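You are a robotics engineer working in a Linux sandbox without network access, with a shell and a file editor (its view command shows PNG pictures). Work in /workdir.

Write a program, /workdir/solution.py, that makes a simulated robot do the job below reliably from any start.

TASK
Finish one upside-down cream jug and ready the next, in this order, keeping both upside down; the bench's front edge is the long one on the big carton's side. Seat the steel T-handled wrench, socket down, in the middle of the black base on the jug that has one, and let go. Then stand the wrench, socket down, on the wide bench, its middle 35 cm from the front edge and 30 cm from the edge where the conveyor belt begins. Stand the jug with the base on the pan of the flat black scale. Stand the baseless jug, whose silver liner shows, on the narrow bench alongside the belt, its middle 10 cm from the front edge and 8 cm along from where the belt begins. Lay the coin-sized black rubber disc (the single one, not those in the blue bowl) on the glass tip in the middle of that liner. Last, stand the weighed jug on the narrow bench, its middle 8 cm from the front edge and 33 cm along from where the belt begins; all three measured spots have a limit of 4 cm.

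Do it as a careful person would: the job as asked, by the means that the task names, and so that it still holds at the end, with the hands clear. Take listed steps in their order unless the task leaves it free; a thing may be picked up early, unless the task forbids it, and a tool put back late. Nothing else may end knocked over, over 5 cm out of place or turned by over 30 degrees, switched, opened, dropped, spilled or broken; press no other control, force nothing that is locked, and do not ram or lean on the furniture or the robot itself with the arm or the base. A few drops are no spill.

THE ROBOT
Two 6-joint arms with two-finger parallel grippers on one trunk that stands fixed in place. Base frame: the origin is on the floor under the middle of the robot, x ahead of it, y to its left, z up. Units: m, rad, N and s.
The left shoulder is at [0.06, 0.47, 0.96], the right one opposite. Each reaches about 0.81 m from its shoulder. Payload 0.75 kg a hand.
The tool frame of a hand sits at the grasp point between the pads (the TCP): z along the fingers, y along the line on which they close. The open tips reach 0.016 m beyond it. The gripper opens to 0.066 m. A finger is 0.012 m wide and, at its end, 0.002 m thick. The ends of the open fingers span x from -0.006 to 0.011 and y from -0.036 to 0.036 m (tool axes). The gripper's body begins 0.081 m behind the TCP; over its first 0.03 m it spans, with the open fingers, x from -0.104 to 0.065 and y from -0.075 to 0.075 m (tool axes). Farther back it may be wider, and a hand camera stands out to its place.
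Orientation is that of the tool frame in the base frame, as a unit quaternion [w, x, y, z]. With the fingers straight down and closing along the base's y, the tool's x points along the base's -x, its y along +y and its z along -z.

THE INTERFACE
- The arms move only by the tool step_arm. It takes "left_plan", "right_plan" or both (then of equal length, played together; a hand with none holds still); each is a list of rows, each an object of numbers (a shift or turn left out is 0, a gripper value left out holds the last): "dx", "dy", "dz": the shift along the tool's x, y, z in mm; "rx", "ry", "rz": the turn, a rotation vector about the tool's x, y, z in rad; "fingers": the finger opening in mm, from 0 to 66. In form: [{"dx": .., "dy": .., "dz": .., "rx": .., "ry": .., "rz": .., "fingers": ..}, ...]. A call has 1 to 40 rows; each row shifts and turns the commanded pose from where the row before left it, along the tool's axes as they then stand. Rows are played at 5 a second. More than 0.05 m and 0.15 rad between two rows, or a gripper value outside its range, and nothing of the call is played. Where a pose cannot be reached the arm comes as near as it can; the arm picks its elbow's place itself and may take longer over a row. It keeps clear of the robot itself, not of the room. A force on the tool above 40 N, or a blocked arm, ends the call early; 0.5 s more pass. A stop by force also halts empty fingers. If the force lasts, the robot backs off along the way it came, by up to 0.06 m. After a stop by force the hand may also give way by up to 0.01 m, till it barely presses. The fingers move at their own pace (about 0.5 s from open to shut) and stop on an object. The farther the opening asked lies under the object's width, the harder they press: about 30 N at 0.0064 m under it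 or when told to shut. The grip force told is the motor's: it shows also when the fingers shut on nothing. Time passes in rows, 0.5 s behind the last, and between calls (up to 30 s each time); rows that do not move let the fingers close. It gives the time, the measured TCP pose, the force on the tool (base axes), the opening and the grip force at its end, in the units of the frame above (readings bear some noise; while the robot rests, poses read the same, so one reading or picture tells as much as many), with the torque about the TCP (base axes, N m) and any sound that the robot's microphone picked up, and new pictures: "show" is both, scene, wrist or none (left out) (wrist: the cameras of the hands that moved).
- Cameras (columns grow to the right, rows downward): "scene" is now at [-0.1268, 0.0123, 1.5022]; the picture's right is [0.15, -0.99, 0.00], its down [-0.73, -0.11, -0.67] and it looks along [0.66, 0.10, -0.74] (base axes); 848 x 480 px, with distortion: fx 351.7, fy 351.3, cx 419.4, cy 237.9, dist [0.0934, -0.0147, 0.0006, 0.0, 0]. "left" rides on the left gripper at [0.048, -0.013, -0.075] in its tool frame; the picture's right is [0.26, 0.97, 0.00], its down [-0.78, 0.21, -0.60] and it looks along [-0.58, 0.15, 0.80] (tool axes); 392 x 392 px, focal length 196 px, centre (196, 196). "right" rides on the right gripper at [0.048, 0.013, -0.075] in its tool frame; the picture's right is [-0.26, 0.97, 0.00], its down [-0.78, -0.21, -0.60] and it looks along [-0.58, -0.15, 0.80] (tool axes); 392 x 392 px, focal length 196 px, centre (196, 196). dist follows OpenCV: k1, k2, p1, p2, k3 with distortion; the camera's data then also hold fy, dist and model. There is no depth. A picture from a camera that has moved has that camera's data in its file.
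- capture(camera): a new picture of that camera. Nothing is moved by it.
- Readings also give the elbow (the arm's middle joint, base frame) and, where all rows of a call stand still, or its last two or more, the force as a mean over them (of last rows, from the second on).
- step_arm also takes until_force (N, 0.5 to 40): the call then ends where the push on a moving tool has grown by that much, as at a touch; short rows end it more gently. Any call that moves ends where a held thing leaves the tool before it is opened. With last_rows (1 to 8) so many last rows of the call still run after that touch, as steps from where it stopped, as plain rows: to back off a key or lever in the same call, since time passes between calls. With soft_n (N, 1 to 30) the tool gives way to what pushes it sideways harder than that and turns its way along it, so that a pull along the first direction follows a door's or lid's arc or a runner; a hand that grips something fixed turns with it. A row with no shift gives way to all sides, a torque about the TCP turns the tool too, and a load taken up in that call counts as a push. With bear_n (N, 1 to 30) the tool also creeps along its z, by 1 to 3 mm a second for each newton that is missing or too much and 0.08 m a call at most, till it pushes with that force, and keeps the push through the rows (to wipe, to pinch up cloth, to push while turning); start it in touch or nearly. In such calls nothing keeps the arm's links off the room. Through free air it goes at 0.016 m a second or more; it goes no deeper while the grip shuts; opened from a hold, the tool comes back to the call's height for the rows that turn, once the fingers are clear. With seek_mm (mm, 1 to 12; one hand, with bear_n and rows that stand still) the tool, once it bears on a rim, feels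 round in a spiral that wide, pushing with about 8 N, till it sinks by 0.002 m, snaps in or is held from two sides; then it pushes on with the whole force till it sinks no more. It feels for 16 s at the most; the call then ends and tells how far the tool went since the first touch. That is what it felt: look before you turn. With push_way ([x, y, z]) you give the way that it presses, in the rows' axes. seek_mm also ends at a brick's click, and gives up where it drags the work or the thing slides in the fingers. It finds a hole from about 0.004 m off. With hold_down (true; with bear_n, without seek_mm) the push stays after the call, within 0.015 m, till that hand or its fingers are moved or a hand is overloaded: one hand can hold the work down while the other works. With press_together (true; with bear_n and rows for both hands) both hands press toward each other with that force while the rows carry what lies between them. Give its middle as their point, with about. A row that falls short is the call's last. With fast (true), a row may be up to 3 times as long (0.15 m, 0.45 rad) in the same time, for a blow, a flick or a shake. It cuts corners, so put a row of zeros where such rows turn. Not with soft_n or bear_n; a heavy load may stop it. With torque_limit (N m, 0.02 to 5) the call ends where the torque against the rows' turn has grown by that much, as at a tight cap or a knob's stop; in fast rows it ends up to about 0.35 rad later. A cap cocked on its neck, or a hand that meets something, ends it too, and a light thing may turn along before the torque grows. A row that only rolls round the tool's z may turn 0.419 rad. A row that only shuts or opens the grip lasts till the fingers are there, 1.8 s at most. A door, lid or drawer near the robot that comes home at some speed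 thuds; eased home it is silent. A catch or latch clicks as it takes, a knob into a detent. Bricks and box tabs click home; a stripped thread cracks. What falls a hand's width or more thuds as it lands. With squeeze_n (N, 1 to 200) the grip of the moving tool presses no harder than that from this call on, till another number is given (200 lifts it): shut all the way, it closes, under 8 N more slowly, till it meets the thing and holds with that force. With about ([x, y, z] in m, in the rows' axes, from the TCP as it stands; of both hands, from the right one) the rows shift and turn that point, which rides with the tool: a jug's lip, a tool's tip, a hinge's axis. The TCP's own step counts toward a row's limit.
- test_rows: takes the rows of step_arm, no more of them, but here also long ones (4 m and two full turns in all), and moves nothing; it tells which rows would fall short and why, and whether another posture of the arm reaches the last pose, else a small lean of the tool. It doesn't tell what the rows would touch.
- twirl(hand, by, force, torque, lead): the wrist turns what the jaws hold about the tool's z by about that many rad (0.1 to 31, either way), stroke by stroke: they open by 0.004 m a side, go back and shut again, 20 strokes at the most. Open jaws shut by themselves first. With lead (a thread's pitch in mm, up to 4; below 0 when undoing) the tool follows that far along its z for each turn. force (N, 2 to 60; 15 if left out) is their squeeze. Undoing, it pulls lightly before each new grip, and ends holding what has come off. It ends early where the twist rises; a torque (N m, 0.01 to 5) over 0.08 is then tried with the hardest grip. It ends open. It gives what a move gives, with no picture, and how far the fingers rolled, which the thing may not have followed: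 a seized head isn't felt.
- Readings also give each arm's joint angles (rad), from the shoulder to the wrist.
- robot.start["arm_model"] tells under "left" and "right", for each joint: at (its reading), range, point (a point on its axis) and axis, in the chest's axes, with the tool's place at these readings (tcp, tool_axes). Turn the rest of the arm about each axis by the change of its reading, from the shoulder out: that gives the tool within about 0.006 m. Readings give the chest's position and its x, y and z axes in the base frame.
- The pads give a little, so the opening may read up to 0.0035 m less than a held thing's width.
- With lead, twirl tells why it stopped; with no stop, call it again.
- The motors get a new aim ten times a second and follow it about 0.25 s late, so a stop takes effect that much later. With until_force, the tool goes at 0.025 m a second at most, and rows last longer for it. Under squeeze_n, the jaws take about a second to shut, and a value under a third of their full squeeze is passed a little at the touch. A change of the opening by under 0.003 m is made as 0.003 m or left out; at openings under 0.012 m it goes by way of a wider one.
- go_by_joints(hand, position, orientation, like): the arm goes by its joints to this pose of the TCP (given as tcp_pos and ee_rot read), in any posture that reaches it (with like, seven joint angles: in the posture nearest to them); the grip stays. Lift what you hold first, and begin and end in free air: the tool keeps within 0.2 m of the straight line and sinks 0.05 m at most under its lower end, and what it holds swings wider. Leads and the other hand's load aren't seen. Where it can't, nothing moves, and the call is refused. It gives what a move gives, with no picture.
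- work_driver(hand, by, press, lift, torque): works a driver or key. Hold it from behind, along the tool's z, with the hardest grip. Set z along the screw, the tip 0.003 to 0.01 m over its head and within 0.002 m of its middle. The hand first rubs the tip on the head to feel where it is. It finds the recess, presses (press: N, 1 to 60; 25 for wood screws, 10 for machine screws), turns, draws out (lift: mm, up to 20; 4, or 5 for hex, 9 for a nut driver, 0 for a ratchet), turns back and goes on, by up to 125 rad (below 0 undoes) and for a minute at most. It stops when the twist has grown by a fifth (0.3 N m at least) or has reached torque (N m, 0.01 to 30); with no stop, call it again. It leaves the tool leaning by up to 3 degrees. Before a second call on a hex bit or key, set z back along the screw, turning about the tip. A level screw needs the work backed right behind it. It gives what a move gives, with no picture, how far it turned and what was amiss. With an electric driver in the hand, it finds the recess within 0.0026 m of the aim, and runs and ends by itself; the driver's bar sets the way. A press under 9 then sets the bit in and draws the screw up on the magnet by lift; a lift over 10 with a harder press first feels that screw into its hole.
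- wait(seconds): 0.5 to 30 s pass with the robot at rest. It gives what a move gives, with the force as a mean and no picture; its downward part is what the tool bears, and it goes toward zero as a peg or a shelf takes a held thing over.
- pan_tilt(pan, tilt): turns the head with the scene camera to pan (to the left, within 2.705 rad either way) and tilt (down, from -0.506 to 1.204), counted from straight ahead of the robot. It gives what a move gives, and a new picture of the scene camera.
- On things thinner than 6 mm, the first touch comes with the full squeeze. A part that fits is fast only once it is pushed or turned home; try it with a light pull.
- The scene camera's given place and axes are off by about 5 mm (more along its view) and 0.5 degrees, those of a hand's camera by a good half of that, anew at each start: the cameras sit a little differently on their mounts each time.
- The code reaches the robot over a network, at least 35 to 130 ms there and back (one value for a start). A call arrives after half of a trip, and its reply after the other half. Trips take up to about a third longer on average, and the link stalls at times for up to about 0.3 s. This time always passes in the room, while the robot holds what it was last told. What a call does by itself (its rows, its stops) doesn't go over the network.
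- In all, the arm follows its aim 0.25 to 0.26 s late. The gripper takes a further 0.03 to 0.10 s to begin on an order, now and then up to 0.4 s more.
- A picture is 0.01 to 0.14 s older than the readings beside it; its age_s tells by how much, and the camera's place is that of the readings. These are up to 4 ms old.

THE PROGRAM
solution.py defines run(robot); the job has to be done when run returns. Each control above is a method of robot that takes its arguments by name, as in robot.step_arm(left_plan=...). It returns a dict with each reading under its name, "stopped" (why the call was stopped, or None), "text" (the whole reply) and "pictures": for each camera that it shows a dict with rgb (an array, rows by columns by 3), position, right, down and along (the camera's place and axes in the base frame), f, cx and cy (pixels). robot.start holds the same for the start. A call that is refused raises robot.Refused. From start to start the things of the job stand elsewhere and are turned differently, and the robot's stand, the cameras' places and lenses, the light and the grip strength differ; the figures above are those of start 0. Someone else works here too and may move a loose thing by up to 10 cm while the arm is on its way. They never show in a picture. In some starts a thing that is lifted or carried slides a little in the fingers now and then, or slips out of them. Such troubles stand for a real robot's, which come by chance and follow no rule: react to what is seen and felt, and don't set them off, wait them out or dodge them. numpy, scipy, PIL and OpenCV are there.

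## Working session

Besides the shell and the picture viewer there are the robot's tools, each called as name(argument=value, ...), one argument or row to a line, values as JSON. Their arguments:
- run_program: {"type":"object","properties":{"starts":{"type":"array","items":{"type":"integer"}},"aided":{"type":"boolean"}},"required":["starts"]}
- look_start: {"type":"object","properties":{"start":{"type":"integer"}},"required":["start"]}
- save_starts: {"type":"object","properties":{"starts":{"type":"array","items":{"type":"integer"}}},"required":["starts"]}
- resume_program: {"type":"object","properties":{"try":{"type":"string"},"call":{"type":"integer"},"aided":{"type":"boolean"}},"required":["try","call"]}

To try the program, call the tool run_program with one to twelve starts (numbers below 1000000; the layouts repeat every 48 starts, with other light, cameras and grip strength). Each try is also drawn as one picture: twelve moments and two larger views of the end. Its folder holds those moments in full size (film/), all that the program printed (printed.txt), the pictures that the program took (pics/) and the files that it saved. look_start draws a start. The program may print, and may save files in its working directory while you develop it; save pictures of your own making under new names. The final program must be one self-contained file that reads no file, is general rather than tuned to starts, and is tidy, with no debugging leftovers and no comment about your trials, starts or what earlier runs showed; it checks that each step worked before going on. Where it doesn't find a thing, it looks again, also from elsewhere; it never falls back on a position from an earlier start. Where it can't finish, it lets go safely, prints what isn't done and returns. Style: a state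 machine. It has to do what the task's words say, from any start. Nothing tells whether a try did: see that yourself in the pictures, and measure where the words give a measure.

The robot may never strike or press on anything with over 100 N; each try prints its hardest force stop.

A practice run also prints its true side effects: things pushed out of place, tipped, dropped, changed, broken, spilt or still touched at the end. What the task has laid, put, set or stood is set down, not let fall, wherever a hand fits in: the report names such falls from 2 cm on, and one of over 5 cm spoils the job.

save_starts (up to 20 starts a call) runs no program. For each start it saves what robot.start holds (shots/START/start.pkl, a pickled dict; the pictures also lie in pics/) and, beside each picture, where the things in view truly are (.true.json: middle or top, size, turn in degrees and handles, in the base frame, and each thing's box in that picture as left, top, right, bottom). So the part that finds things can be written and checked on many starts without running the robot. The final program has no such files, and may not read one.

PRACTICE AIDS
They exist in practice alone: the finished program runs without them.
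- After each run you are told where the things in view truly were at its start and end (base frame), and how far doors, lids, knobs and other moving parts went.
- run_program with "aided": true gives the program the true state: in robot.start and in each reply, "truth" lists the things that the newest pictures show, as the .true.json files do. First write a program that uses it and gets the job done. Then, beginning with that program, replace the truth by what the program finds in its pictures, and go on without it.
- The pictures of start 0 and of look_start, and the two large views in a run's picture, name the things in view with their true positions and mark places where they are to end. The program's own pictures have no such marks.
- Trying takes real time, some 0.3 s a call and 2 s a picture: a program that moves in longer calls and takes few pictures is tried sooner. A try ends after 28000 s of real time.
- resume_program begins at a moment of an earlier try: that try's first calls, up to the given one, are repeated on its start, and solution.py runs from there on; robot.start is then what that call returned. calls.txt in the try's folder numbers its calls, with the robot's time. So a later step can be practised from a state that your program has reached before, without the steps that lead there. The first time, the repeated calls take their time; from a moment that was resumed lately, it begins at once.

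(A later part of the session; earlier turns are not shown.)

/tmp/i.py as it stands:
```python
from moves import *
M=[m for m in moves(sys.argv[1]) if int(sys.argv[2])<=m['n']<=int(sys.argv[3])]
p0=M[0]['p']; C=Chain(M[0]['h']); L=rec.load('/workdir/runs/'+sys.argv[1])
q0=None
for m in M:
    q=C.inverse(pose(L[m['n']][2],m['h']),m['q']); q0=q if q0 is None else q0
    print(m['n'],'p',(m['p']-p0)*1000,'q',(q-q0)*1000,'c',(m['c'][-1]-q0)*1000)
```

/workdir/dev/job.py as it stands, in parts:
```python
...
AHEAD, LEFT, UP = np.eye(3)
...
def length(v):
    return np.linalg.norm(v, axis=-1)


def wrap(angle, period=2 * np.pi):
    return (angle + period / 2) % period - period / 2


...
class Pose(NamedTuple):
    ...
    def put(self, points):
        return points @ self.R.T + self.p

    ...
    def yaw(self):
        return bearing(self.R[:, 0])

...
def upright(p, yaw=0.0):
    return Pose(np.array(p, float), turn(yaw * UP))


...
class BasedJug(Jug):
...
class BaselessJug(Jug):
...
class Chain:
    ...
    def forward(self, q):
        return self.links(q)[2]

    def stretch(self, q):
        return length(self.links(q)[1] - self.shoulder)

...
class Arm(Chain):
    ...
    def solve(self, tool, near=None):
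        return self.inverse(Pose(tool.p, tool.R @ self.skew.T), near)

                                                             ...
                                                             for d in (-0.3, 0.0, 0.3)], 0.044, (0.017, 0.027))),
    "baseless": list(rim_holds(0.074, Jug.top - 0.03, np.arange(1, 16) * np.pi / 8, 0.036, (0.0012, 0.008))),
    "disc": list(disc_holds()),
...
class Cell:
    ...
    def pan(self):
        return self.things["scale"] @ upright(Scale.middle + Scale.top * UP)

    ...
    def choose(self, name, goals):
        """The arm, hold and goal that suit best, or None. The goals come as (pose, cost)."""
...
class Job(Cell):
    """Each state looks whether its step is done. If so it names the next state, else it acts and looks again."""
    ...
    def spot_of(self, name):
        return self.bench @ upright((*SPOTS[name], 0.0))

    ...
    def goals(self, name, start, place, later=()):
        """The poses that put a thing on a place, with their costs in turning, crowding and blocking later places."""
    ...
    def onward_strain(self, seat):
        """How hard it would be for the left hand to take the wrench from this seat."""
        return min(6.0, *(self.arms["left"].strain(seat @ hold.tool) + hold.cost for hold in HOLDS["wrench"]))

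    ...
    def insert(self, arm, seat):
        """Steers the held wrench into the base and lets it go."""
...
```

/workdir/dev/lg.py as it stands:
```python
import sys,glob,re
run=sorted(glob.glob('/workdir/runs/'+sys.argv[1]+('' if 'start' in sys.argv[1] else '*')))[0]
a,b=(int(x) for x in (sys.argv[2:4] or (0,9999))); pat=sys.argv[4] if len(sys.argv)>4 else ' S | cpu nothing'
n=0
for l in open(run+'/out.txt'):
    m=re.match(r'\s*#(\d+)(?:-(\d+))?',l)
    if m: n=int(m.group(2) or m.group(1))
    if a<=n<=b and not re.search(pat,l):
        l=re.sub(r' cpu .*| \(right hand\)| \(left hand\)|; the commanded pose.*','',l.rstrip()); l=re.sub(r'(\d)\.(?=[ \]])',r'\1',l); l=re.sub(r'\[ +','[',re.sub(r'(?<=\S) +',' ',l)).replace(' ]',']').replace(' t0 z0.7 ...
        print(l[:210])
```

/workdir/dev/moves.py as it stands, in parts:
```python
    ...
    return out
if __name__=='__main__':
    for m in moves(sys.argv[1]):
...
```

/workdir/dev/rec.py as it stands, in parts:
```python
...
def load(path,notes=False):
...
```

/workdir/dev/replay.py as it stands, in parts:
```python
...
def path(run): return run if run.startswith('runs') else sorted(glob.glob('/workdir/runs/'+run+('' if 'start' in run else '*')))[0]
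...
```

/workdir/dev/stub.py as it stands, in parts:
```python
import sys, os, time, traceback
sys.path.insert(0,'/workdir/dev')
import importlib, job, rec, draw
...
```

View /workdir/runs/026_start4/film.png

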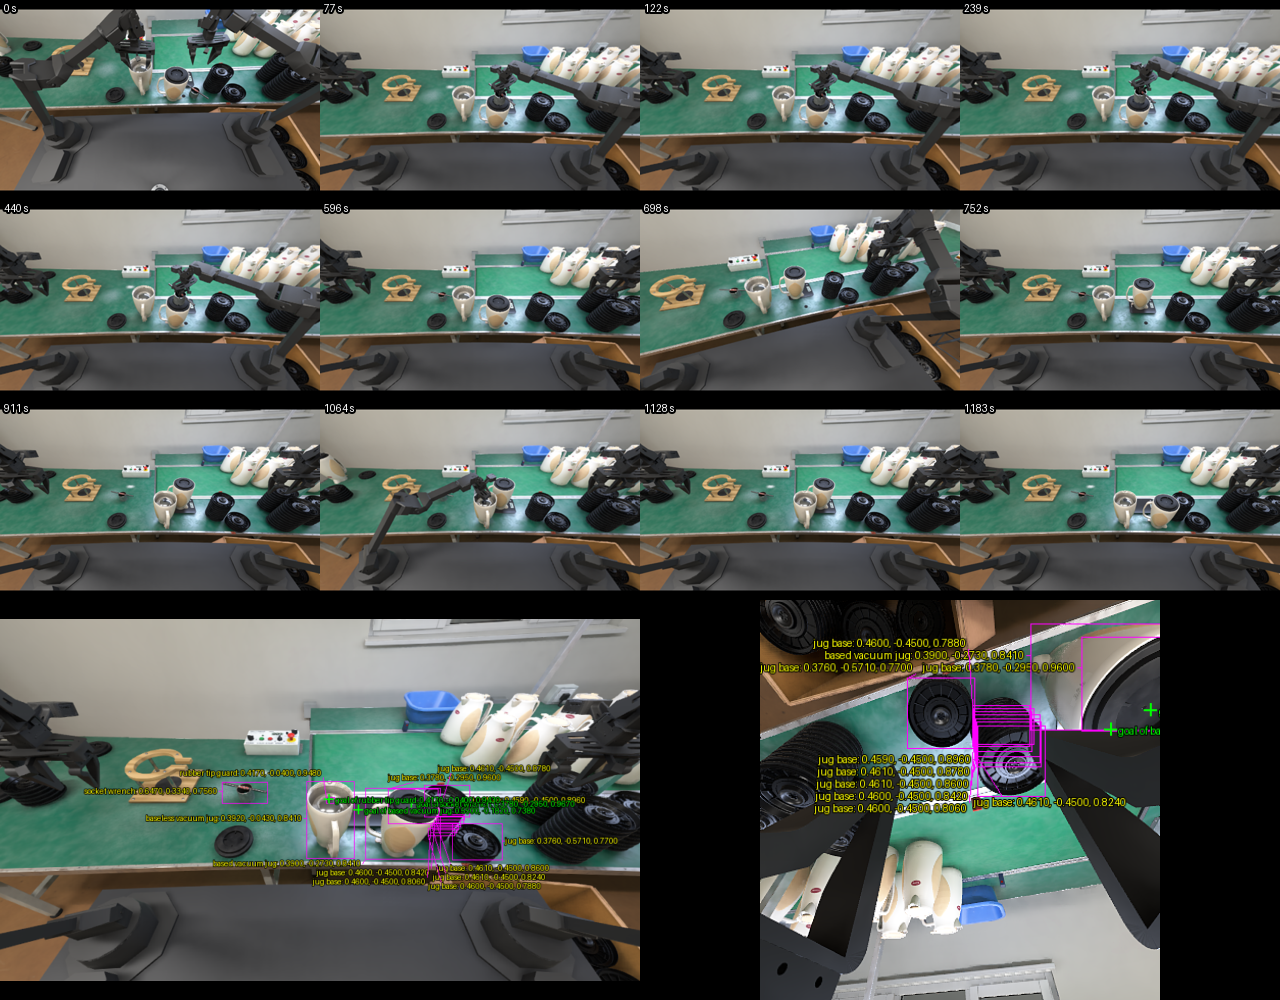

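```bash
cd /workdir && cat > dev/plan.py <<'E'
import sys,pickle; sys.path.insert(0,'/workdir/dev')
from job import *
np.set_printoptions(suppress=True,precision=0,linewidth=220)
class Fake:
    class Refused(Exception): pass
    def __init__(s): s.start=pickle.load(open('/workdir/shots/0/start.pkl','rb'))
def cell(x,y):
    J=Job(Fake()); J.bench=B=upright((x,y,.72))
    J.things={'based':B@upright((.078,-.172,0),np.radians(78)),'baseless':B@upright((.15,.09,0),np.radians(180)),'stack':B@upright((.159,-.5,0)),'wrench':B@upright((.088,-.338,0),np.radians(44)),'disc':B@upright((.08,-.26,0)),'scale':B@upright((.25,-.268,0))}
    return J
CL=[(.25,0),(.25,.05),(.3,0),(.3,.05),(.3,.1),(.35,0),(.35,.05)]
def show(J,name,c):
    arm,h,g=c; T=J.things[name]@h.tool; a,b=arm.solve(T),arm.solve(g@h.tool)
    f=lambda q:f'{np.degrees(q)} s {arm.stretch(q):.3f} r {length((arm.forward(q).p-arm.shoulder)[:2]):.2f}'
    print(f'  {name:8} {arm.hand:5} {f(a)} -> {f(b)}')
if __name__=='__main__':
  for x,y in CL:
    J=cell(x,y); print(x,y)
    jug,wrench=J.things['based'],J.things['wrench']
    seats=[jug@upright(BasedJug.SEAT*UP,np.pi/4+k*np.pi/2) for k in range(4)]
    c=J.choose('wrench',[(s,.3*abs(wrap(s.yaw()-wrench.yaw()))+J.onward_strain(s)) for s in seats]); show(J,'wrench',c); J.things['wrench']=c[2]
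    for name,place,later in (('wrench',J.spot_of('wrench'),()),('based',J.pan(),[J.spot_of('baseless').p]),('baseless',J.spot_of('baseless'),[J.spot_of('based').p]),('disc',None,()),('based',J.spot_of('based'),())):
        G=J.goals(name,J.things[name],place,later) if place else [(upright(J.things['baseless'].put(BaselessJug.SEAT*UP),yaw),.2*abs(yaw)) for yaw in np.arange(-12,12)*np.pi/12]
        c=J.choose(name,G); show(J,name,c); J.things[name]=c[2]
E
./py dev/plan.py
```

```text
0.25 0
  wrench   right [ 22.  12. 139.  20.  16. -40.] s 0.265 r 0.31 -> [50. -0. 98. -4. 69. 18.] s 0.441 r 0.40
  wrench   left  [ 77.  40.  60. -57.  22. -28.] s 0.551 r 0.71 -> [ 21.  45. 111.  -8. -45. -87.] s 0.391 r 0.56
  based    right [ 55.   4. 100.  -1.  67.   5.] s 0.434 r 0.40 -> [ 31.  18.  77.   3.  77. -20.] s 0.508 r 0.48
  baseless left  [39. 16. 94.  4. 44. -8.] s 0.454 r 0.51 -> [ 61.  32.  68. -18.  60.  45.] s 0.533 r 0.58
  disc     right [ 37.  25. 130.   7.  13. -14.] s 0.309 r 0.35 -> [53. 22. 79. -2. 67.  9.] s 0.502 r 0.50
  based    right [ 31.  18.  77.   3.  77. -20.] s 0.508 r 0.48 -> [ 33. -18. 124.   3.  66. -18.] s 0.336 r 0.28
0.25 0.05
  wrench   right [ 31.  15. 135.  11.  17. -22.] s 0.287 r 0.34 -> [55.  7. 88. -6. 71. 23.] s 0.473 r 0.44
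  wrench   left  [ 75.  30.  74. -49.  21. -34.] s 0.517 r 0.66 -> [ 14.  41. 114. -19. -39. -81.] s 0.379 r 0.54
  based    right [60.  7. 98. -3. 58. 11.] s 0.440 r 0.44 -> [ 35.  18.  79.   5.  67. -17.] s 0.502 r 0.50
  baseless left  [ 37.  10. 100.  -5.  53.  17.] s 0.432 r 0.45 -> [ 58.  28.  73. -14.  67.  51.] s 0.519 r 0.53
  disc     right [ 39.  28. 125.  39.  16. -73.] s 0.330 r 0.38 -> [55. 26. 74.  2. 63. -5.] s 0.517 r 0.54
  based    right [ 35.  18.  79.   5.  67. -17.] s 0.502 r 0.50 -> [ 40. -18. 125.   4.  56. -12.] s 0.330 r 0.31
0.3 0
  wrench   right [ 19.  18. 129.  17.  21. -41.] s 0.312 r 0.36 -> [44.  6. 90. -3. 70. 12.] s 0.469 r 0.44
  wrench   left  [ 72.  43.  54. -43.  20. -43.] s 0.564 r 0.73 -> [ 19.  49.  99. -13. -37. -83.] s 0.436 r 0.61
  based    right [ 49.   5. 101.   0.  57.  -1.] s 0.430 r 0.43 -> [ 26.  21.  74.   7.  69. -26.] s 0.518 r 0.52
  baseless left  [ 34.  19.  93.  11.  35. -18.] s 0.460 r 0.54 -> [ 55.  35.  67. -16.  47.  29.] s 0.535 r 0.62
  disc     right [ 29.  29. 124.  35.  15. -64.] s 0.335 r 0.39 -> [ 47.  24.  77.   4.  62. -15.] s 0.510 r 0.53
  based    right [ 26.  21.  74.   7.  69. -26.] s 0.518 r 0.52 -> [ 25. -15. 122.   9.  57. -29.] s 0.342 r 0.32
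0.3 0.05
  wrench   right [ 27.  20. 125.  11.  22. -27.] s 0.331 r 0.38 -> [49. 13. 80. -4. 73. 17.] s 0.499 r 0.47
  wrench   left  [57. 30. 73. -0. 14. 90.] s 0.519 r 0.67 -> [ 10.  46. 102.  23. -32.  76.] s 0.427 r 0.59
  based    right [ 54.   7. 100.  -2.  47.   5.] s 0.432 r 0.47 -> [ 30.  20.  77.  10.  58. -23.] s 0.509 r 0.54
  baseless left  [34. 13. 99. -7. 43. 16.] s 0.438 r 0.49 -> [ 53.  30.  72. -15.  57.  37.] s 0.524 r 0.57
  disc     right [ 38.  31. 119.   9.  13. -15.] s 0.358 r 0.42 -> [52. 32. 64. -2. 67.  8.] s 0.543 r 0.57
  based    right [26. 21. 76. -5. 57. 12.] s 0.512 r 0.55 -> [ 24. -14. 124.  -5.  45.  11.] s 0.335 r 0.35
0.3 0.1
  wrench   right [ 34.  22. 123.  13.  15. -23.] s 0.338 r 0.41 -> [54. 18. 75. -8. 69. 23.] s 0.515 r 0.51
  wrench   left  [54. 23. 81.  9. 18. 80.] s 0.496 r 0.63 -> [  3.  43. 101.  14. -22.  81.] s 0.428 r 0.59
  based    right [58. 14. 90. -4. 50. 10.] s 0.469 r 0.51 -> [ 35.  26.  68.   7.  61. -17.] s 0.533 r 0.57
  baseless left  [27. 13. 96. -2. 54.  6.] s 0.447 r 0.47 -> [48. 27. 74. -8. 63. 28.] s 0.516 r 0.54
  disc     right [ 53.  36. 111. -52.  26.  99.] s 0.390 r 0.45 -> [56. 35. 61. -5. 59. 13.] s 0.549 r 0.60
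  based    right [ 35.  26.  68.   7.  61. -17.] s 0.533 r 0.57 -> [ 40.  -9. 119.   6.  45. -13.] s 0.356 r 0.38
0.35 0
  wrench   right [ 15.  22. 122.  29.  20. -56.] s 0.343 r 0.40 -> [40. 10. 86. -3. 64.  8.] s 0.481 r 0.48
  wrench   left  [53. 47. 47. 34. 21. 56.] s 0.577 r 0.74 -> [ 12.  53.  88.  12. -30.  85.] s 0.476 r 0.65
  based    right [ 44.   6. 101.   4.  47.  -9.] s 0.428 r 0.46 -> [ 22.  25.  69.  13.  63. -32.] s 0.529 r 0.56
  baseless left  [ 37.  22.  89. -13.  37.  22.] s 0.472 r 0.56 -> [ 54.  42.  55. -21.  55.  39.] s 0.563 r 0.64
  disc     right [ 27.  32. 115.  18.  17. -34.] s 0.373 r 0.43 -> [44. 31. 65.  0. 66. -1.] s 0.539 r 0.56
  based    right [ 22.  25.  69.  13.  63. -32.] s 0.529 r 0.56 -> [ 18. -10. 120.  18.  49. -41.] s 0.352 r 0.36
0.35 0.05
  wrench   right [ 22.  24. 119.  22.  20. -41.] s 0.359 r 0.42 -> [45. 17. 76. -4. 67. 13.] s 0.510 r 0.51
  wrench   left  [52. 37. 62. 13. 19. 76.] s 0.547 r 0.70 -> [  9.  51.  88.  28. -24.  70.] s 0.476 r 0.64
  based    right [ 48.   8. 101.   2.  36.  -3.] s 0.428 r 0.50 -> [ 26.  25.  74.  17.  51. -31.] s 0.518 r 0.58
  baseless left  [31. 17. 96. -9. 33. 15.] s 0.446 r 0.53 -> [ 50.  32.  71. -21.  47.  38.] s 0.525 r 0.60
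  disc     right [ 27.  36. 111.  52.  24. -94.] s 0.392 r 0.45 -> [48. 33. 65. -2. 57.  4.] s 0.541 r 0.60
  based    right [24. 25. 73. -6. 48. 10.] s 0.521 r 0.59 -> [ 20. -10. 123.  -5.  33.   8.] s 0.341 r 0.40
```

```bash
cd /workdir && grep -h -E "STOP|Trouble" runs/0*/out.txt | sed -E 's/#[0-9]+ //; s/[0-9]+\.?[0-9]*/N/g' | cut -c1-130 | sort | uniq -c | sort -rn | head -30; grep -l -E "left the|leaves|slip" runs/0*/out.txt
```

```text
     68   STOP stretch N the left arm was stopped: stopped in row N (left hand): the force on the tool passed its limit at N N (the readin
     33 Trouble while standing the wrench on the wide bench: the wrench is not where it was.
     32 Trouble while laying the disc on the glass tip: the disc is not where it was.
     13 Trouble while seating the wrench in the base: the based is not where it was.
      8 Trouble while standing the wrench on the wide bench: the wrench is not to be found.
      8 Trouble while standing the wrench on the wide bench: the left arm was stopped: stopped in row N (left hand): the force on the tool
      7 Trouble with the wrench: the wrench does not go into the base.
      7 Trouble with the wrench: the left arm was stopped: stopped in row N (left hand): the force on the tool passed its limit at N N (th
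      7 Trouble while letting go: the right arm cannot reach [ N -N  N].
      6   STOP stretch N the right arm was stopped: stopped in row N (right hand): the force on the tool passed its limit at N N (the read
      5 Trouble while standing the wrench on the wide bench: the right arm was stopped: stopped in row N (right hand): the force on the to
      4 Trouble while standing the wrench on the wide bench: no hand can take the wrench where it has to go.
      3 Trouble while standing the wrench on the wide bench: the right arm fell short.
      3 Trouble while standing the wrench on the wide bench: the left arm has no free way.
      3 Trouble while seating the wrench in the base: the wrench is not where it was.
      3 Trouble while seating the wrench in the base: the wrench is not to be found.
      3 Trouble while seating the wrench in the base: the right arm was stopped: stopped in row N (right hand): the held thing left the to
      3 Trouble while seating the wrench in the base: the right arm fell short.
      3 Trouble while seating the wrench in the base: the right arm cannot reach [ N -N  N].
      3 Trouble while laying the disc on the glass tip: the right arm has no free way.
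      3 Trouble while laying the disc on the glass tip: the disc is not to be found.
      2 Trouble while standing the wrench on the wide bench: the right arm has no free way.
      2 Trouble while seating the wrench in the base: the wrench does not go into the base.
      2 Trouble while putting back: the right arm was stopped: stopped in row N (right hand): the force on the tool passed its limit at N 
      2 Trouble while letting go: the left arm cannot reach [N N N].
      2 Trouble while laying the disc on the glass tip: no hand can take the disc where it has to go.
      2   STOP stretch N go_by_joints was refused: it found no way there; nothing moved
      1 Trouble with the wrench: the based is not where it was.
      1 Trouble with the disc: the disc does not come to rest over its seat.
      1 Trouble while standing the wrench on the wide bench: the right arm was stopped: stopped in row N (right hand): the arm was blocked
runs/017_start1/out.txt
runs/019_start1/out.txt
```

```bash
cd /workdir && python3 dev/lg.py 026_start2 2130 2400 ' S |fingers' | head -50
```

```text
  #2128-2133 touch_down True lag [-0.7 1.2 -1.6] F [-4.5, -4.0, 9.9]
#2139 seat_wrench t=2232.4 socket w [425 -276 756] y177; based va [436 -102 841] y75; baseless [560 133 841] y-1; rubber t [430 -210 724] y-90 t0 z0.72
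  #2139-2139 is_seated False true [-4.5 -149.9 -244] t0 dyaw -33.0
  #2141-2141 choose right z [0.07, 0.93, -0.36] p [369.8 -259.5 785.2] q [4.2 41.6 128.1 -85.3 -70.1 -79.6] dyaw 35 q [21.7 23.6 89.5 69.1 91.1 154.7]
  #2144 find H Wrench 0.74/140 [403.4 -269.4 708] yaw 1.2 tilt [-4.3 2.5] d [-18.7 11.4 -9.2]
  #2146 find H Wrench 0.78/145 [410.1 -264.8 714.7] yaw 0.9 tilt [-0.8 0.1] d [1.7 -3.2 -5.1]
  #2141-2151 take w 6.8 off [-14.3 2.4 -5.3] skew [2.4 1.1 -0.1] held-nominal [0.1 1 -0.6]
  #2153 held H Wrench 0.84/111 [407.5 -262.8 740.7] yaw 3.4 tilt [1.1 2] d [-0.5 0.9 1.1]
  #2152-2153 check_load w 6.8 socket w [424 -276 782] y176 t1 z0.744
  #2155 held H Wrench 0.68/90 [393.3 -109.4 1044.8] yaw 30.8 tilt [-1.7 -0] d [-0 -0 -0]
  #2155-2155 check_load w 6.8 socket w [402 -116 1092] y-153 t1 z1.055
  #2155 find H BasedJug NONE near [414.9 -113.6 714.7]
Trouble with the wrench: the based is not where it was.
Trouble while seating the wrench in the base: the right arm cannot reach [0.3 -0.1 1.1].
#2155 let_go t=2274.8
  #2156 REFUSED go_by_joints it found no way there; nothing moved
  #2156 STOP stretch 0.433 go_by_joints was refused: it found no way there; nothing moved
  #2157-2158 by_joints [15.3 -0.7 102.4 -38.2 0.6 79.6] [15.3 -0.7 102.4 -38.9 0.8 79.7] t 2290.6
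  #2158-2200 touch_down True lag [1.1 0.9 -8.8] F [2.6, -0.5, 3.9]
#2206 seat_wrench t=2335.1 socket w [540 -177 773] y-167 t90 z0.71; based va [429 -93 841] y75; baseless [560 133 841] y-1; rubber t [430 -210 724] y-90 t0 z0.72
  #2206-2206 is_seated False true [117.5 -59.9 -227] t90 dyaw -17.0
  #2207-2208 by_joints [6.9 -17.5 124.8 4.3 15.5 21.8] [6.8 -16.9 125.9 4.4 14.7 21.4] t 2337.5
  #2212-2212 choose right z [0.91, 0.18, -0.36] p [482.5 -551.5 785.2] q [-25.6 40.5 135.3 -36.2 -67.5 102.2] dyaw -44 q [69.7 26.8 84 -67 96 -146]
  #2213-2214 by_joints [-36 7.5 139.1 -30.6 -9.8 47.6] [-36 6.7 138.5 -27 -9.3 43.8] t 2353.0
  #2215-2216 by_joints [-44.1 35.9 159 -48.2 -78.8 82.5] [-44.3 36.2 159 -47 -78.8 81.7] t 2357.2
Trouble while seating the wrench in the base: the right arm fell short.
#2216 let_go t=2357.2
  #2218-2219 by_joints [-49.1 35.5 160.2 -49.8 -78.5 78.6] [-49.3 35.5 160.2 -48.6 -78.4 77.5] t 2361.3
#2219 seat_wrench t=2361.3 socket w [540 -177 773] y-167 t90 z0.71; based va [429 -93 841] y75; baseless [560 133 841] y-1; rubber t [430 -210 724] y-90 t0 z0.72
  #2219-2219 is_seated False true [117.5 -59.9 -227] t90 dyaw -17.0
  #2220-2221 by_joints [-32 2.7 127.5 -20.6 17.3 28.3] [-32.2 3.6 127.9 -20.1 16.9 28] t 2365.6
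  #2225-2225 choose right z [0.93, 0.07, -0.36] p [483.8 -556.1 785.2] q [-22.2 40.3 136.9 -25.7 -68.4 100.8] dyaw -37 q [70 27.1 83.4 -67 96.1 -146.2]
  #2226-2227 by_joints [-33.4 -8.8 144.1 14.9 -14.2 61.6] [-33.3 -10 143.9 13.6 -13.8 63.1] t 2382.1
  #2228-2229 by_joints [-33.5 32.7 160.5 -29.5 -79.2 84.4] [-33.2 32.7 160.5 -30.9 -79.3 85.7] t 2385.8
Trouble while seating the wrench in the base: the right arm fell short.
#2229 let_go t=2385.8
  #2231-2232 by_joints [-34.3 32.3 161.3 -34 -79.5 86.3] [-33.8 32.2 161.3 -34.8 -79.6 87.4] t 2389.6
#2232 seat_wrench t=2389.6 socket w [540 -177 773] y-167 t90 z0.71; based va [429 -93 841] y75; baseless [560 133 841] y-1; rubber t [430 -210 724] y-90 t0 z0.72
  #2232-2232 is_seated False true [117.5 -59.9 -227] t90 dyaw -17.0
  #2233-2234 by_joints [-28.1 -4 133.1 -15.8 13.3 37.1] [-28.3 -3.2 133.7 -16.5 12.8 37.5] t 2393.9
  #2240 find H Wrench NONE near [554.6 -232.6 714.7]
  #2242 find H Wrench NONE near [534.7 -52.6 714.7]
  #2244 find H Wrench 0.56/42 [486.4 -505.2 726.5] yaw -65.9 tilt [-1.4 -0.2] d [-48.2 -91.1 11.8]
  #2244-2244 choose right z [0.6, 0.71, -0.36] p [523.9 -546.5 785.2] q [-32.5 47.5 104.1 87.4 68 -50.1] dyaw -83 q [69.9 26.8 83.1 -65.8 95.8 -146.8]
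  #2245 STOP stretch 0.383 the right arm was stopped: stopped in row 30: the force on the tool passed its limit at 42 N (the readings are from after the stop); the
Trouble while seating the wrench in the base: the right arm was stopped: stopped in row 30: the force on the tool passed its limit at 42 N (the readings are from after the stop)
#2245 let_go t=2424.1
#2247 seat_wrench t=2428.2 socket w [540 -177 773] y-167 t90 z0.71; based va [429 -93 841] y75; baseless [560 133 841] y-1; rubber t [430 -210 724] y-90 t0 z0.72
  #2247-2247 is_seated False true [117.5 -59.9 -227] t90 dyaw -17.0
  #2253 find H Wrench NONE near [554.6 -232.6 714.7]Exception ignored on flushing sys.stdout:
BrokenPipeError: [Errno 32] Broken pipe
```

```bash
cd /workdir && for r in 017_start1 019_start1; do echo == $r; python3 dev/lg.py $r 0 200 ' S |fingers|by_joints' | grep -B7 -A3 "held thing left" | cut -c1-200 | head -48; done
```

```text
== 017_start1
#8 seat_wrench t=15.4 socket w [388 -238 756] y-136; based va [383 -48 841] y78; baseless [474 179 841] y9; rubber t [380 -160 724] y-90 t0 z0.72
  #11-11 choose right z [0.25, 0.23, -0.94] p [396.1 -242.8 788.9] q [32.2 20.8 123.3 13 16.6 -22.7] dyaw -12 q [53.6 17.9 73.4 -8.1 70.3 24.4]
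  #13 find H Wrench 0.79/170 [382.5 -236.9 721.9] yaw 43.7 tilt [0.6 2.4] d [-10.3 6.1 1.8]
  #15 find H Wrench 0.72/228 [391.2 -242.5 723] yaw 42.9 tilt [-0.2 -0.4] d [-0 -3.2 0.9]
  #11-20 take w 9.9 off [-4.5 4.6 2] skew [2 -1.3 -0.8] held-nominal [-0.4 -0 0.4]
  #22 held H Wrench 0.71/157 [388.5 -243 751.6] yaw 42.7 tilt [-0 -0.2] d [-1.2 -1.1 0.3]
  #21-22 check_load w 9.9 socket w [386 -238 784] y-136 t0 z0.748
Trouble while seating the wrench in the base: the right arm was stopped: stopped in row 6: the held thing left the tool
#24 let_go t=49.8
#26 seat_wrench t=54.0 socket w [384 -216 756] y-158; based va [383 -48 841] y78; baseless [474 179 841] y9; rubber t [380 -160 724] y-90 t0 z0.72
  #28-28 choose right z [0.31, 0.15, -0.94] p [392.4 -220.6 788.9] q [37.8 22.1 120.3 -5.9 18.9 17.8] dyaw 5 q [52.6 18.2 72.7 -5.3 71 23.2]
  #30 find H Wrench 0.76/163 [383.3 -222.9 719.7] yaw 21.3 tilt [-1 0.9] d [-2.6 -5.4 -2.4]
  #32 find H Wrench 0.68/218 [386.4 -224.1 721.6] yaw 20.5 tilt [-0.8 -0.2] d [-0.5 -3.7 1.2]
  #28-36 take w 10.1 off [-4.7 1.5 0.4] skew [1.6 -2.5 -0.6] held-nominal [-0.6 0 -0.2]
Trouble while seating the wrench in the base: the right arm was stopped: stopped in row 6: the held thing left the tool
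#37 let_go t=74.7
#39 seat_wrench t=78.9 socket w [387 -217 756] y-160; based va [383 -48 841] y78; baseless [474 179 841] y9; rubber t [380 -160 724] y-90 t0 z0.72
  #41-41 choose right z [0.45, 0.16, -0.88] p [395 -221.7 789.1] q [40.1 21.4 124.7 -41.1 11.5 60] dyaw 12 q [54 13.8 80.9 -9.7 60.8 26.3]
  #43 find H Wrench 0.62/135 [390.6 -227 719.7] yaw 17.4 tilt [-0.5 0.1] d [1.1 -6.1 -0.7]
  #45 find H Wrench 0.71/226 [392.7 -228.7 721.3] yaw 18.2 tilt [-0.7 -0.9] d [1 -2.6 1.4]
  #41-49 take w 10.6 off [-3.5 -3.4 -0.1] skew [1.2 -2.7 -0.4] held-nominal [-0.2 0 -0.5]
Trouble while seating the wrench in the base: the right arm was stopped: stopped in row 6: the held thing left the tool
#50 let_go t=103.9
#52 seat_wrench t=108.3 socket w [389 -219 756] y-161; based va [383 -48 841] y78; baseless [474 179 841] y9; rubber t [380 -160 724] y-90 t0 z0.72
  #54-54 choose right z [0.46, 0.15, -0.88] p [397.2 -223 789.1] q [40.2 21.7 124.2 -41.5 12.7 61.2] dyaw 13 q [54.1 14 80.5 -10.1 61.3 26.4]
== 019_start1
#76 weigh_jug t=149.8 socket w [667 394 756] y-115; based va [383 -48 841] y78; baseless [474 179 841] y9; rubber t [380 -160 724] y-90 t0 z0.72
  #77-77 choose right z [0.42, 0.1, -0.9] p [392.1 -121.8 983.2] q [50.8 11.2 93.8 -13.3 53.8 43.8] dyaw 0 q [30.6 29.1 62.9 -3 64 18.5]
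  #79 find H BasedJug 0.87/191 [371.5 -107.3 721] yaw 78.9 tilt [-4 -0.3] d [-9.6 -17.2 -2.8]
  #81 find H BasedJug 0.74/175 [373.5 -78 720.2] yaw 78.2 tilt [0.2 -0.1] d [3.5 -0.8 -1.3]
  #77-85 take w 23.4 off [-11.3 -4.3 0.1] skew [0.7 -2.6 0.1] held-nominal [-0.7 0.4 0.1]
  #87 held H BasedJug 0.72/94 [364.8 -83.5 754.8] yaw 79.6 tilt [-0.2 1.8] d [0.5 -0.8 -0.1]
  #86-87 check_load w 23.2 based va [377 -53 875] y80 t2 z0.75
Trouble while standing the jug with the base on the scale: the right arm was stopped: stopped in row 9: the held thing left the tool
#89 let_go t=193.5
#91 weigh_jug t=197.9 socket w [667 394 756] y-115; based va [423 -61 841] y77 t1 z0.719; baseless [474 179 841] y9; rubber t [380 -160 724] y-90 t1 z0.72
  #95-95 choose right z [0.3, 0.31, -0.9] p [387.5 -57.1 983.2] q [52.2 19 82 -2 55.8 6.5] dyaw 0 q [37 31.9 57.8 4.7 67.5 -10.3]
```

```bash
cd /workdir && python3 dev/lg.py 026_start4 575 830 ' S (Bench|Based|Baseless|Stack|Wrench|Scale)|fingers|by_joints|held H' | cut -c1-190 | sed -E 's/socket w[^;]*; based va[^;]*; //' | head -100
```

```text
#575 weigh_jug t=745.4 baseless [454 110 841] y180; rubber t [380 -210 724] y-90 t0 z0.72
#577 stand_baseless t=750.4 baseless [454 110 841] y180; rubber t [380 -210 724] y-90 t0 z0.72
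  #578-578 choose left z [0.4, -0.17, -0.9] p [499.8 174.2 948.1] q [36.1 21.4 85.3 -7.5 50.6 21.3] dyaw 0 q [53.8 32.9 66.4 -14.2 61.2 40]
  #580 find H BaselessJug 0.82/103 [474 88.4 723.9] yaw 172.7 tilt [-2.8 -0.3] d [-12.1 -15.7 -2.5]
  #582 find H BaselessJug 0.75/84 [478.7 109 722.7] yaw 172.7 tilt [-0.8 -0.6] d [4.4 4 3.2]
  #578-587 take w 3.7 off [2.1 7.5 2.8] skew [-1.5 -0.8 5.5] held-nominal [0.6 1.5 0.7]
  #588-589 check_load w 3.7 baseless [453 113 862] y176 t2 z0.736
  #591-592 check_load w 3.9 baseless [387 -35 861] y-176 t1 z0.737
  #593-594 check_load w 3.9 baseless [393 -42 869] y-171 t1 z0.745
  #595-603 touch_down True lag [1.6 1.8 -4.9] F [4.5, -5.2, 10.0]
#607 stand_baseless t=801.5 baseless [391 -43 841] y-172; rubber t [380 -210 724] y-90 t0 z0.72
#609 lay_disc t=807.2 baseless [391 -43 841] y-172; rubber t [380 -210 724] y-90 t0 z0.72
  #609-609 is_seated False true [-35.8 -170.5 -223] t0 dyaw 37.0
  #610 find S Disc 1.00/32 [379 -220 715] yaw 0.2 tilt [0 0] d [-157.6 -260.9 -4.9]
  #610-610 choose right z [0.08, 0.29, -0.96] p [376.6 -215.8 737.6] q [32.8 30.8 120 42.1 18.2 -80.6] dyaw -15 q [49.6 27.1 72.6 2.6 60.7 -10.6]
  #612 find H Disc 1.00/42 [381.2 -214.4 719.8] yaw 0.2 tilt [-0.6 -0.5] d [5.1 -5 -3.9]
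  #614 find H Disc NONE near [381.2 -214.4 719.8]
Trouble while laying the disc on the glass tip: the disc is not where it was.
#614 let_go t=817.0
#616 lay_disc t=821.1 baseless [391 -43 841] y-172; rubber t [362 -272 724] y-92 t0 z0.72
  #616-616 is_seated False true [-53.8 -232.5 -223] t0 dyaw 35.0
  #618 find S Disc NONE near [375.8 -218.6 719.9]
  #618 find S Disc 1.00/32 [360.7 -282 715.7] yaw 0.2 tilt [0 0] d [-175.9 -322.9 -4.2]
  #618-618 choose right z [-0.08, 0.29, -0.96] p [357.4 -277.7 737.6] q [22.2 29.2 123.6 41.4 29.9 -119.1] dyaw -45 q [49.6 27.2 72.5 2.6 60.8 -10.6]
  #620 find H Disc 1.00/59 [365.9 -277.9 715.4] yaw 0.2 tilt [-0.8 -1.1] d [2.4 -1.7 -4.4]
  #622 find H Disc 1.00/71 [363.8 -275.7 715] yaw 0.2 tilt [-1.4 -1.7] d [-2.1 2.2 -0.3]
  #624 find H Disc 1.00/81 [362.9 -274.6 716.1] yaw 0.2 tilt [-1.7 -2.2] d [-1 1.2 1.1]
  #629 find H Disc 0.99/89 [361.7 -273.3 717.8] yaw 0.2 tilt [-2.4 -1.9] d [-1.2 1.3 1.7]
  #623-629 straddle_disc [0.5 -1.3 -1.8]
  #618-630 take w 23.4 off [3.5 7.3 -2.1] skew [-1.3 2.4 -0.5] held-nominal [-0.2 1 -0.4]
  #631-632 check_load w 23.4 rubber t [364 -272 753] y-92 t2 z0.748
  #635-635 check_load w 23.4 rubber t [388 -122 1096] y-137 t6 z1.091
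  #635 find H BaselessJug 0.83/91 [416.2 -41 723.7] yaw -171.5 tilt [-0.9 -1.1] d [-2.4 2.5 5.8]
  #634-635 compare est [-22.3 -80.2 148] [7.9 1.7 -0.6] true [-27.8 -82.5 149] t6 dyaw -10.0
  #637-637 check_load w 23.4 rubber t [413 -43 990] y-137 t4 z0.985
  #637 find H BaselessJug 0.91/142 [410.1 -31.2 724.2] yaw -171.5 tilt [0.6 0.3] d [2.2 0.8 -0.3]
  #636-637 compare est [-0.4 -2.2 40.9] [-0.5 -0.2 -0.4] true [-2.8 -3.5 43] t4 dyaw -10.0
  #640-640 check_load w 23.4 rubber t [414 -40 962] y-137 t4 z0.956
  #640 find H BaselessJug 0.81/90 [411.1 -32.3 724.1] yaw -171.5 tilt [0.2 0] d [0 0.7 -0.1]
  #639-640 compare est [-2 -1.5 15.3] [-2.6 -1.8 -0.1] true [-1.8 -0.5 15] t4 dyaw -10.0
  #642-642 check_load w 23.4 rubber t [416 -37 962] y-137 t2 z0.957
  #642 find H BaselessJug 0.86/89 [411.2 -33 724.7] yaw -171.5 tilt [0.1 0] d [0 -0.4 0.6]
  #641-642 compare est [-0.1 1.7 15.7] [0.2 -0.1 -0] true [0.2 2.5 15] t2 dyaw -10.0
  #642-644 inch [0.1 -1.7 -0] lead [-1.4 -8.8 1.9 -1.8 -1.4 2.6]
  #645-645 check_load w 23.4 rubber t [415 -39 962] y-137 t2 z0.957
  #645 find H BaselessJug 0.88/92 [411.3 -32.9 724.3] yaw -171.5 tilt [0.1 -0] d [-0.1 0.1 -0.4]
  #644-645 compare est [-0.1 -0.3 15.7] [-0.2 -0 -0.1] true [-0.8 0.5 15] t2 dyaw -10.0
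  #645-669 inch [0.1 0.3 -14.7] lead [12.4 25.7 0 -3 5 11.1]
  #670-670 check_load w 23.3 rubber t [415 -38 952] y-134 t15 z0.944
  #670 find H BaselessJug 0.72/56 [411.2 -33.4 723.8] yaw -171.5 tilt [-0.2 0.2] d [0.7 0.7 -0.5]
  #669-670 compare est [-0.7 -0.7 2.5] [-2.2 1.3 2.1] true [-0.8 1.5 5] t15 dyaw -7.0
#674 lay_disc t=903.8 baseless [391 -43 841] y-172; rubber t [420 -40 953] y-133 t24 z0.941
  #675 find H BaselessJug 0.86/145 [410.4 -32 724.1] yaw -171.5 tilt [0.6 0.2] d [-0.6 -1.6 0.3]
  #675 rest H Disc 0.88/64 [414.5 -33.5 952.4] yaw -46.0 tilt [3.2 24.7] d [4.1 0.7 5.1]
  #679 find H BaselessJug 0.93/150 [407.7 -26.5 724.8] yaw -177.9 tilt [1.4 0.4] d [-1.8 2.5 0.7]
  #679 rest H Disc 0.94/58 [414.4 -29.5 949.4] yaw -48.5 tilt [5.4 24.1] d [5 4.6 2]
  #674-679 is_seated False true [4.2 -0.5 6] t24 dyaw -6.0
  #681-681 choose right z [0.08, 0.37, -0.93] p [419.8 -44.2 962.1] q [46.5 27 73.4 11 58.5 12.3] dyaw 27 q [48.2 17.6 93.6 10.9 32.4 -18.4]
  #683 find H BaselessJug 0.87/122 [411.1 -35.3 724.5] yaw -178.0 tilt [-0.2 -0.4] d [-0.8 -0.2 0.3]
  #685 find H BaselessJug 0.96/175 [408.5 -28.1 724.9] yaw -178.0 tilt [1.2 0.4] d [1.7 0.9 0.1]
  #687 find H BaselessJug 0.91/163 [409.2 -28.4 724.5] yaw -178.0 tilt [1.1 0.3] d [0.4 -0 -0.3]
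  #692 find H BaselessJug 0.77/90 [409.9 -30.2 724.7] yaw -178.0 tilt [0.2 1.1] d [4.1 1.9 0.2]
  #686-692 straddle_disc [1.6 1.6 -2.3]
#693 let_go t=943.6
#695 lay_disc t=947.9 baseless [392 -43 841] y-171; rubber t [417 -30 951] y-130 t25 z0.939
  #696 find H BaselessJug 0.90/155 [409.5 -28.2 725.2] yaw -178.0 tilt [1.2 0.3] d [-3.9 -1.9 0.5]
  #696 rest H Disc 0.91/69 [412.2 -24 952] yaw -46.0 tilt [-23.9 1] d [1.6 9.9 3.7]
  #700 find H BaselessJug 0.96/156 [408.4 -34.2 724.2] yaw -177.8 tilt [0 0.4] d [-1.1 -1.1 -0.9]
  #700 rest H Disc 0.89/55 [412.4 -23.9 948.2] yaw -43.1 tilt [-25.2 0.6] d [2 11.3 0.8]
  #695-700 is_seated False true [0.3 9.1 4] t25 dyaw -4.0
  #702-702 choose left z [0.08, -0.77, -0.63] p [410.9 -29.3 960.3] q [45.4 30.4 79.2 51 40.3 -65.2] dyaw 36 q [57 40.9 50.2 -4 64.1 18.1]
  #704 find H BaselessJug 0.60/97 [434.3 -53.7 735.8] yaw -176.4 tilt [-3.4 -2.1] d [12.4 0.6 12.5]
  #706 find H BaselessJug 0.57/97 [426 -34.9 727.5] yaw -176.4 tilt [-0 -0.3] d [2 0.2 0.1]
  #708 find H BaselessJug 0.50/82 [425.2 -35.3 727.4] yaw -176.4 tilt [-0 -0.1] d [-0.2 -0.5 -0.1]
  #713 find H BaselessJug NONE near [424.7 -35.3 727.4]
Trouble while laying the disc on the glass tip: the baseless is not where it was.
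#713 let_go t=986.0
#715 lay_disc t=990.2 baseless [392 -43 841] y-171; rubber t [417 -30 951] y-130 t25 z0.939
  #716 find H BaselessJug 0.59/103 [425.7 -35.8 727.8] yaw -176.4 tilt [-0.2 -0.2] d [0.1 0.3 0.4]
  #716 rest H Disc 0.91/70 [425.6 -33.1 953.8] yaw -38.2 tilt [-27.7 -0.7] d [0.8 2.9 2.8]
  #720 find H BaselessJug 0.91/149 [409.7 -33.9 724.2] yaw -177.8 tilt [0.1 0.1] d [-0 -0.4 -0]
  #720 rest H Disc 0.84/54 [410.3 -26.9 954] yaw -36.1 tilt [-24.5 4.5] d [-0 8.5 6.6]
  #715-720 is_seated False true [0.3 9.1 4] t25 dyaw -4.0
  #722-722 choose left z [0.28, -0.67, -0.69] p [410.3 -32.5 966.1] q [51.5 26 84.8 28.5 23.7 -7.5] dyaw -1 q [57.6 38.2 56.2 -6.6 57.6 18.9]
  #724 find H BaselessJug 0.72/101 [405.8 -34.6 723] yaw -177.6 tilt [0.1 2.1] d [-9.9 0.3 -5]
  #726 find H BaselessJug 0.57/107 [422.8 -36.1 725.2] yaw -177.6 tilt [-0.3 -0.3] d [3.1 0.2 1.3]
  #728 find H BaselessJug 0.53/94 [423.5 -35.6 725.1] yaw -177.6 tilt [-0.2 -0.3] d [0.6 0.1 -0.1]
  #733 find H BaselessJug 0.53/67 [423.7 -32.7 725.8] yaw -177.6 tilt [0.4 -0.4] d [-0 0.3 0.7]
  #727-733 straddle_disc [0.6 -0.9 1.7]
  #722-734 take w 23.8 off [11.4 13.2 5.8] skew [-1.3 1.5 5.6] held-nominal [-0.2 -0 3]
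  #735-736 check_load w 23.8 rubber t [414 -29 985] y-130 t27 z0.973
  #738-738 check_load w 23.8 rubber t [373 46 1107] y-125 t12 z1.1
  #738 find H BaselessJug 0.83/96 [408 -35.3 720.5] yaw 175.6 tilt [0.4 0.4] d [-12.6 -2.6 -5.3]
  #737-738 compare est [-38.3 83.7 160.6] [-3.4 -11.7 6.2] true [-43.8 85.5 160] t12 dyaw 2.0
  #740-740 check_load w 23.8 rubber t [408 -39 983] y-131 t2 z0.978
  #740 find H BaselessJug 0.87/133 [413.1 -38.3 722.7] yaw 175.6 tilt [-0.2 0.4] d [4 0.3 1.4]
  #739-740 compare est [-7.1 -0.6 34.7] [0.5 0.4 -0.1] true [-8.8 0.5 36] t2 dyaw -4.0
  #743-743 check_load w 23.8 rubber t [415 -39 959] y-131 t1 z0.954
  #743 find H BaselessJug 0.78/77 [413.9 -37.2 722.9] yaw 175.6 tilt [0.2 0.5] d [1.3 -0.5 0.2]
  #742-743 compare est [-1.5 0.2 11.2] [0.2 0.1 0.1] true [-1.8 0.5 12] t1 dyaw -4.0
```

```bash
cd /workdir && ./py /tmp/i.py 026_start4 645 669 | cut -c1-150; python3 dev/lg.py 026_start4 743 830 ' S |fingers|by_joints|held H|find H Baseless' | cut -c1-190 | sed -E 's/socket w[^;]*; based va[^;]*; //' | head -50
```

```text
645 p [0. 0. 0.] q [0. 0. 0. 0. 0. 0.] c [ -7.8 -24.   11.1  10.1  -8.9 -12.3]
646 p [1.1 0.6 0.2] q [-1.7 -0.3  1.8  3.4 -8.6 -4.3] c [ -6.8   1.8  11.1  10.1  -8.9 -12.3]
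647 p [ 0.1  0.4 -0.1] q [-1.6 -0.9  3.1  6.8 -5.8 -4.3] c [ -5.5   1.8  11.1  13.   -4.3 -15.6]
648 p [-0.7 -0.7 -3.7] q [-2.3  5.4  1.   8.1  4.9 -6. ] c [ -6.8   6.8  12.3  16.3  -2.4 -15.6]
649 p [-1.  -0.2 -3.6] q [-2.7  5.3  1.4 12.7  3.4 -8.1] c [ -7.6   6.8  12.3  17.6 -11.  -17.2]
650 p [-0.8 -0.1 -3.4] q [-2.9  5.9 -0.3 12.7  4.5 -8.2] c [ -7.9   6.8  12.3  22.2 -13.4 -19.3]
651 p [-0.1  0.7 -3.7] q [-3.3  8.3 -2.3 14.   1.5 -7.4] c [ -8.1  11.8  12.3  22.3 -15.1 -19.4]
652 p [-0.5  0.9 -5. ] q [ -3.6   9.4   0.1  18.   -0.8 -12.3] c [ -8.5  16.8  11.3  23.6  -4.9 -19.4]
653 p [ 0.1  0.8 -8.3] q [ -5.5  16.2  -1.3  21.   -0.1 -14.4] c [-11.9  21.8  11.3  27.6  -9.7 -23.5]
654 p [ 0.2  0.8 -8.4] q [ -6.4  17.3  -3.   23.6   1.9 -13.4] c [-11.9  26.8  11.3  30.6  -6.4 -25.6]
655 p [ 0.4  0.9 -8.4] q [ -6.6  18.   -4.2  23.7   2.4 -13.5] c [-11.9  31.8  10.6  33.2  -4.2 -25.6]
656 p [ 0.4  0.8 -8.5] q [ -9.4  18.8  -5.2  32.6   4.5 -17.7] c [-11.9  36.8   9.4  33.2  -1.6 -25.6]
657 p [  1.5   0.  -13.9] q [-11.7  28.2  -4.8  32.4   3.9 -19.4] c [-14.7  41.8   8.4  42.2   0.8 -28.9]
658 p [  1.5  -0.1 -13.9] q [-14.   28.5  -5.2  39.5   5.3 -28.8] c [-13.3  41.8   8.4  42.2   3.  -30.6]
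659 p [  1.4  -0.1 -13.9] q [-14.2  28.5  -5.2  40.6   5.6 -33.9] c [-11.9  41.8   8.4  49.1   5.  -40. ]
660 p [  1.1  -0.2 -13.9] q [-14.6  30.1  -8.7  42.3  11.6 -36.2] c [-10.6  41.8   8.4  50.2   6.8 -45.1]
661 p [  1.2   0.8 -13.8] q [-13.3  31.8 -11.5  41.7  10.6 -37.5] c [ -9.5  41.8   4.9  51.8   2.7 -47.4]
662 p [  1.   -0.5 -13.9] q [-15.3  30.2  -9.3  43.9  14.1 -40.1] c [-18.6  41.8   2.1  51.8   6.4 -48.7]
663 p [  1.2  -0.3 -14. ] q [-16.1  30.9  -9.9  46.5  13.5 -41.9] c [-17.2  41.8   2.1  53.5   5.2 -51.4]
664 p [  1.3  -0.3 -14. ] q [-17.   32.8 -13.4  48.7  17.8 -49.5] c [-15.9  41.8   2.1  56.    4.6 -53.1]
665 p [  1.7   0.6 -13.8] q [-17.   34.4 -16.   50.5  16.  -51.3] c [-14.5  41.8   0.2  58.2   5.7 -60.8]
666 p [  1.7   0.6 -13.8] q [-16.7  33.2 -13.6  49.9  12.9 -51. ] c [-13.5  41.8  -2.4  60.1  12.1 -62.5]
667 p [  1.4   0.1 -13.9] q [-17.7  33.9 -15.4  52.1  18.4 -55.9] c [-12.5  41.8  -2.4  60.1  16.2 -62.5]
668 p [  0.8  -0.1 -13.7] q [-16.6  33.3 -15.8  50.   21.7 -53.8] c [-11.4  41.8  -2.4  61.7  18.5 -67.2]
669 p [  0.5   0.4 -13.8] q [-16.7  32.8 -13.8  54.   18.3 -65.8] c [-10.4  41.8  -2.4  61.5  12.8 -67.2]
  #743-743 check_load w 23.8 rubber t [415 -39 959] y-131 t1 z0.954
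  #742-743 compare est [-1.5 0.2 11.2] [0.2 0.1 0.1] true [-1.8 0.5 12] t1 dyaw -4.0
  #743-753 inch [1.5 -0.2 -0] lead [-1.4 10.9 3.8 -1.2 0.7 1]
  #754-754 check_load w 23.8 rubber t [416 -40 956] y-131 t1 z0.951
  #753-754 compare est [-0.5 -0.2 8.8] [-0.3 0.6 0.5] true [-0.8 -0.5 9] t1 dyaw -4.0
  #756-756 check_load w 23.8 rubber t [419 -41 967] y-132 t1 z0.963
  #755-756 compare est [2.4 -1.6 19.7] [-0.3 -0.5 -0.1] true [2.2 -1.5 20] t1 dyaw -5.0
  #758-758 check_load w 23.8 rubber t [418 -37 954] y-131 t1 z0.95
  #757-758 compare est [0.5 2.9 7.1] [-0.4 0 0.3] true [1.2 2.5 7] t1 dyaw -4.0
  #760-760 check_load w 23.8 rubber t [418 -39 956] y-131 t1 z0.952
  #759-760 compare est [1.1 0.7 8.9] [-0.1 0.8 0.1] true [1.2 0.5 9] t1 dyaw -4.0
  #762-762 check_load w 23.8 rubber t [417 -41 964] y-131 t1 z0.96
  #761-762 compare est [0.5 -1.6 16.8] [0.2 0.1 0.1] true [0.2 -1.5 17] t1 dyaw -4.0
  #762-766 inch [-0.5 1.6 -0] lead [-1.1 6.9 -13 -0.6 7.8 -3.6]
  #767-767 check_load w 23.8 rubber t [416 -39 956] y-131 t1 z0.952
  #766-767 compare est [-0.6 0.6 8.8] [0.3 0.9 0.3] true [-0.8 0.5 9] t1 dyaw -4.0
Trouble with the disc: the disc does not come to rest over its seat.
  #773-773 check_load w 23.8 rubber t [369 33 1101] y-119 t8 z1.094
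  #772-773 compare est [-42.4 72.3 154.6] [-2.6 -7.2 6.8] true [-47.8 72.5 154] t8 dyaw 8.0
  #775-775 check_load w 23.8 rubber t [410 -40 987] y-125 t1 z0.983
  #774-775 compare est [-5.8 -0.7 39.5] [-0.3 -0.5 -0] true [-6.8 -0.5 40] t1 dyaw 2.0
  #778-778 check_load w 23.8 rubber t [416 -40 963] y-125 t0 z0.959
  #777-778 compare est [-0.6 -0.1 15.7] [0.4 -0.5 -0.2] true [-0.8 -0.5 16] t0 dyaw 2.0
  #778-784 inch [0.6 0.1 -14.7] lead [0.3 21.6 6 2.2 1.4 -0.9]
  #785-785 check_load w 23.6 rubber t [416 -40 950] y-125 t4 z0.944
  #784-785 compare est [-0.4 0.2 2] [1.5 0.5 0.1] true [-0.8 -0.5 3] t4 dyaw 2.0
#789 lay_disc t=1119.7 baseless [392 -43 841] y-172; rubber t [417 -40 948] y-125 t0 z0.944
  #790 rest H Disc 0.91/68 [413.8 -38.8 945.4] yaw -37.0 tilt [-0.3 0.2] d [0.2 -0.6 0.1]
  #789-790 is_seated True true [0.2 -0.5 1] t0 dyaw 2.0
#790 stand_weighed t=1120.6 baseless [392 -43 841] y-172; rubber t [417 -40 948] y-125 t0 z0.944
  #792-792 choose right z [0.41, 0.15, -0.9] p [554.8 -233.8 1001.1] q [27.2 19.7 79.2 -5.7 52.9 9.6] dyaw 0 q [21.8 -16.5 127.3 -3 40.6 3.8]
  #794 find H BasedJug 0.92/199 [536.7 -172.6 742.1] yaw 73.7 tilt [0.1 0.6] d [-1.7 2.2 -0.1]
  #796 find H BasedJug 0.88/204 [542 -180.1 741.8] yaw 73.7 tilt [-0.4 -0.1] d [0.7 -4.9 -1]
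  #792-801 take w 23.3 off [0.4 9.3 3.8] skew [-1 2.4 -0.3] held-nominal [1.5 -1 -1]
  #802-803 check_load w 23.3 based va [545 -160 877] y79 t0 z0.755
  #805-806 check_load w 23.3 based va [387 -273 877] y63 t0 z0.756
  #807-808 check_load w 23.3 based va [390 -272 864] y63 t0 z0.742
  #809-816 touch_down True lag [1.2 0.8 10.8] F [1.9, 0.0, 14.8]
#820 stand_weighed t=1177.6 baseless [392 -43 841] y-172; rubber t [417 -40 948] y-125 t0 z0.944
#822 look_over t=1181.8 baseless [392 -43 841] y-172; rubber t [417 -40 948] y-125 t0 z0.944
The job is done.
calls 823 clock 1183.2
```

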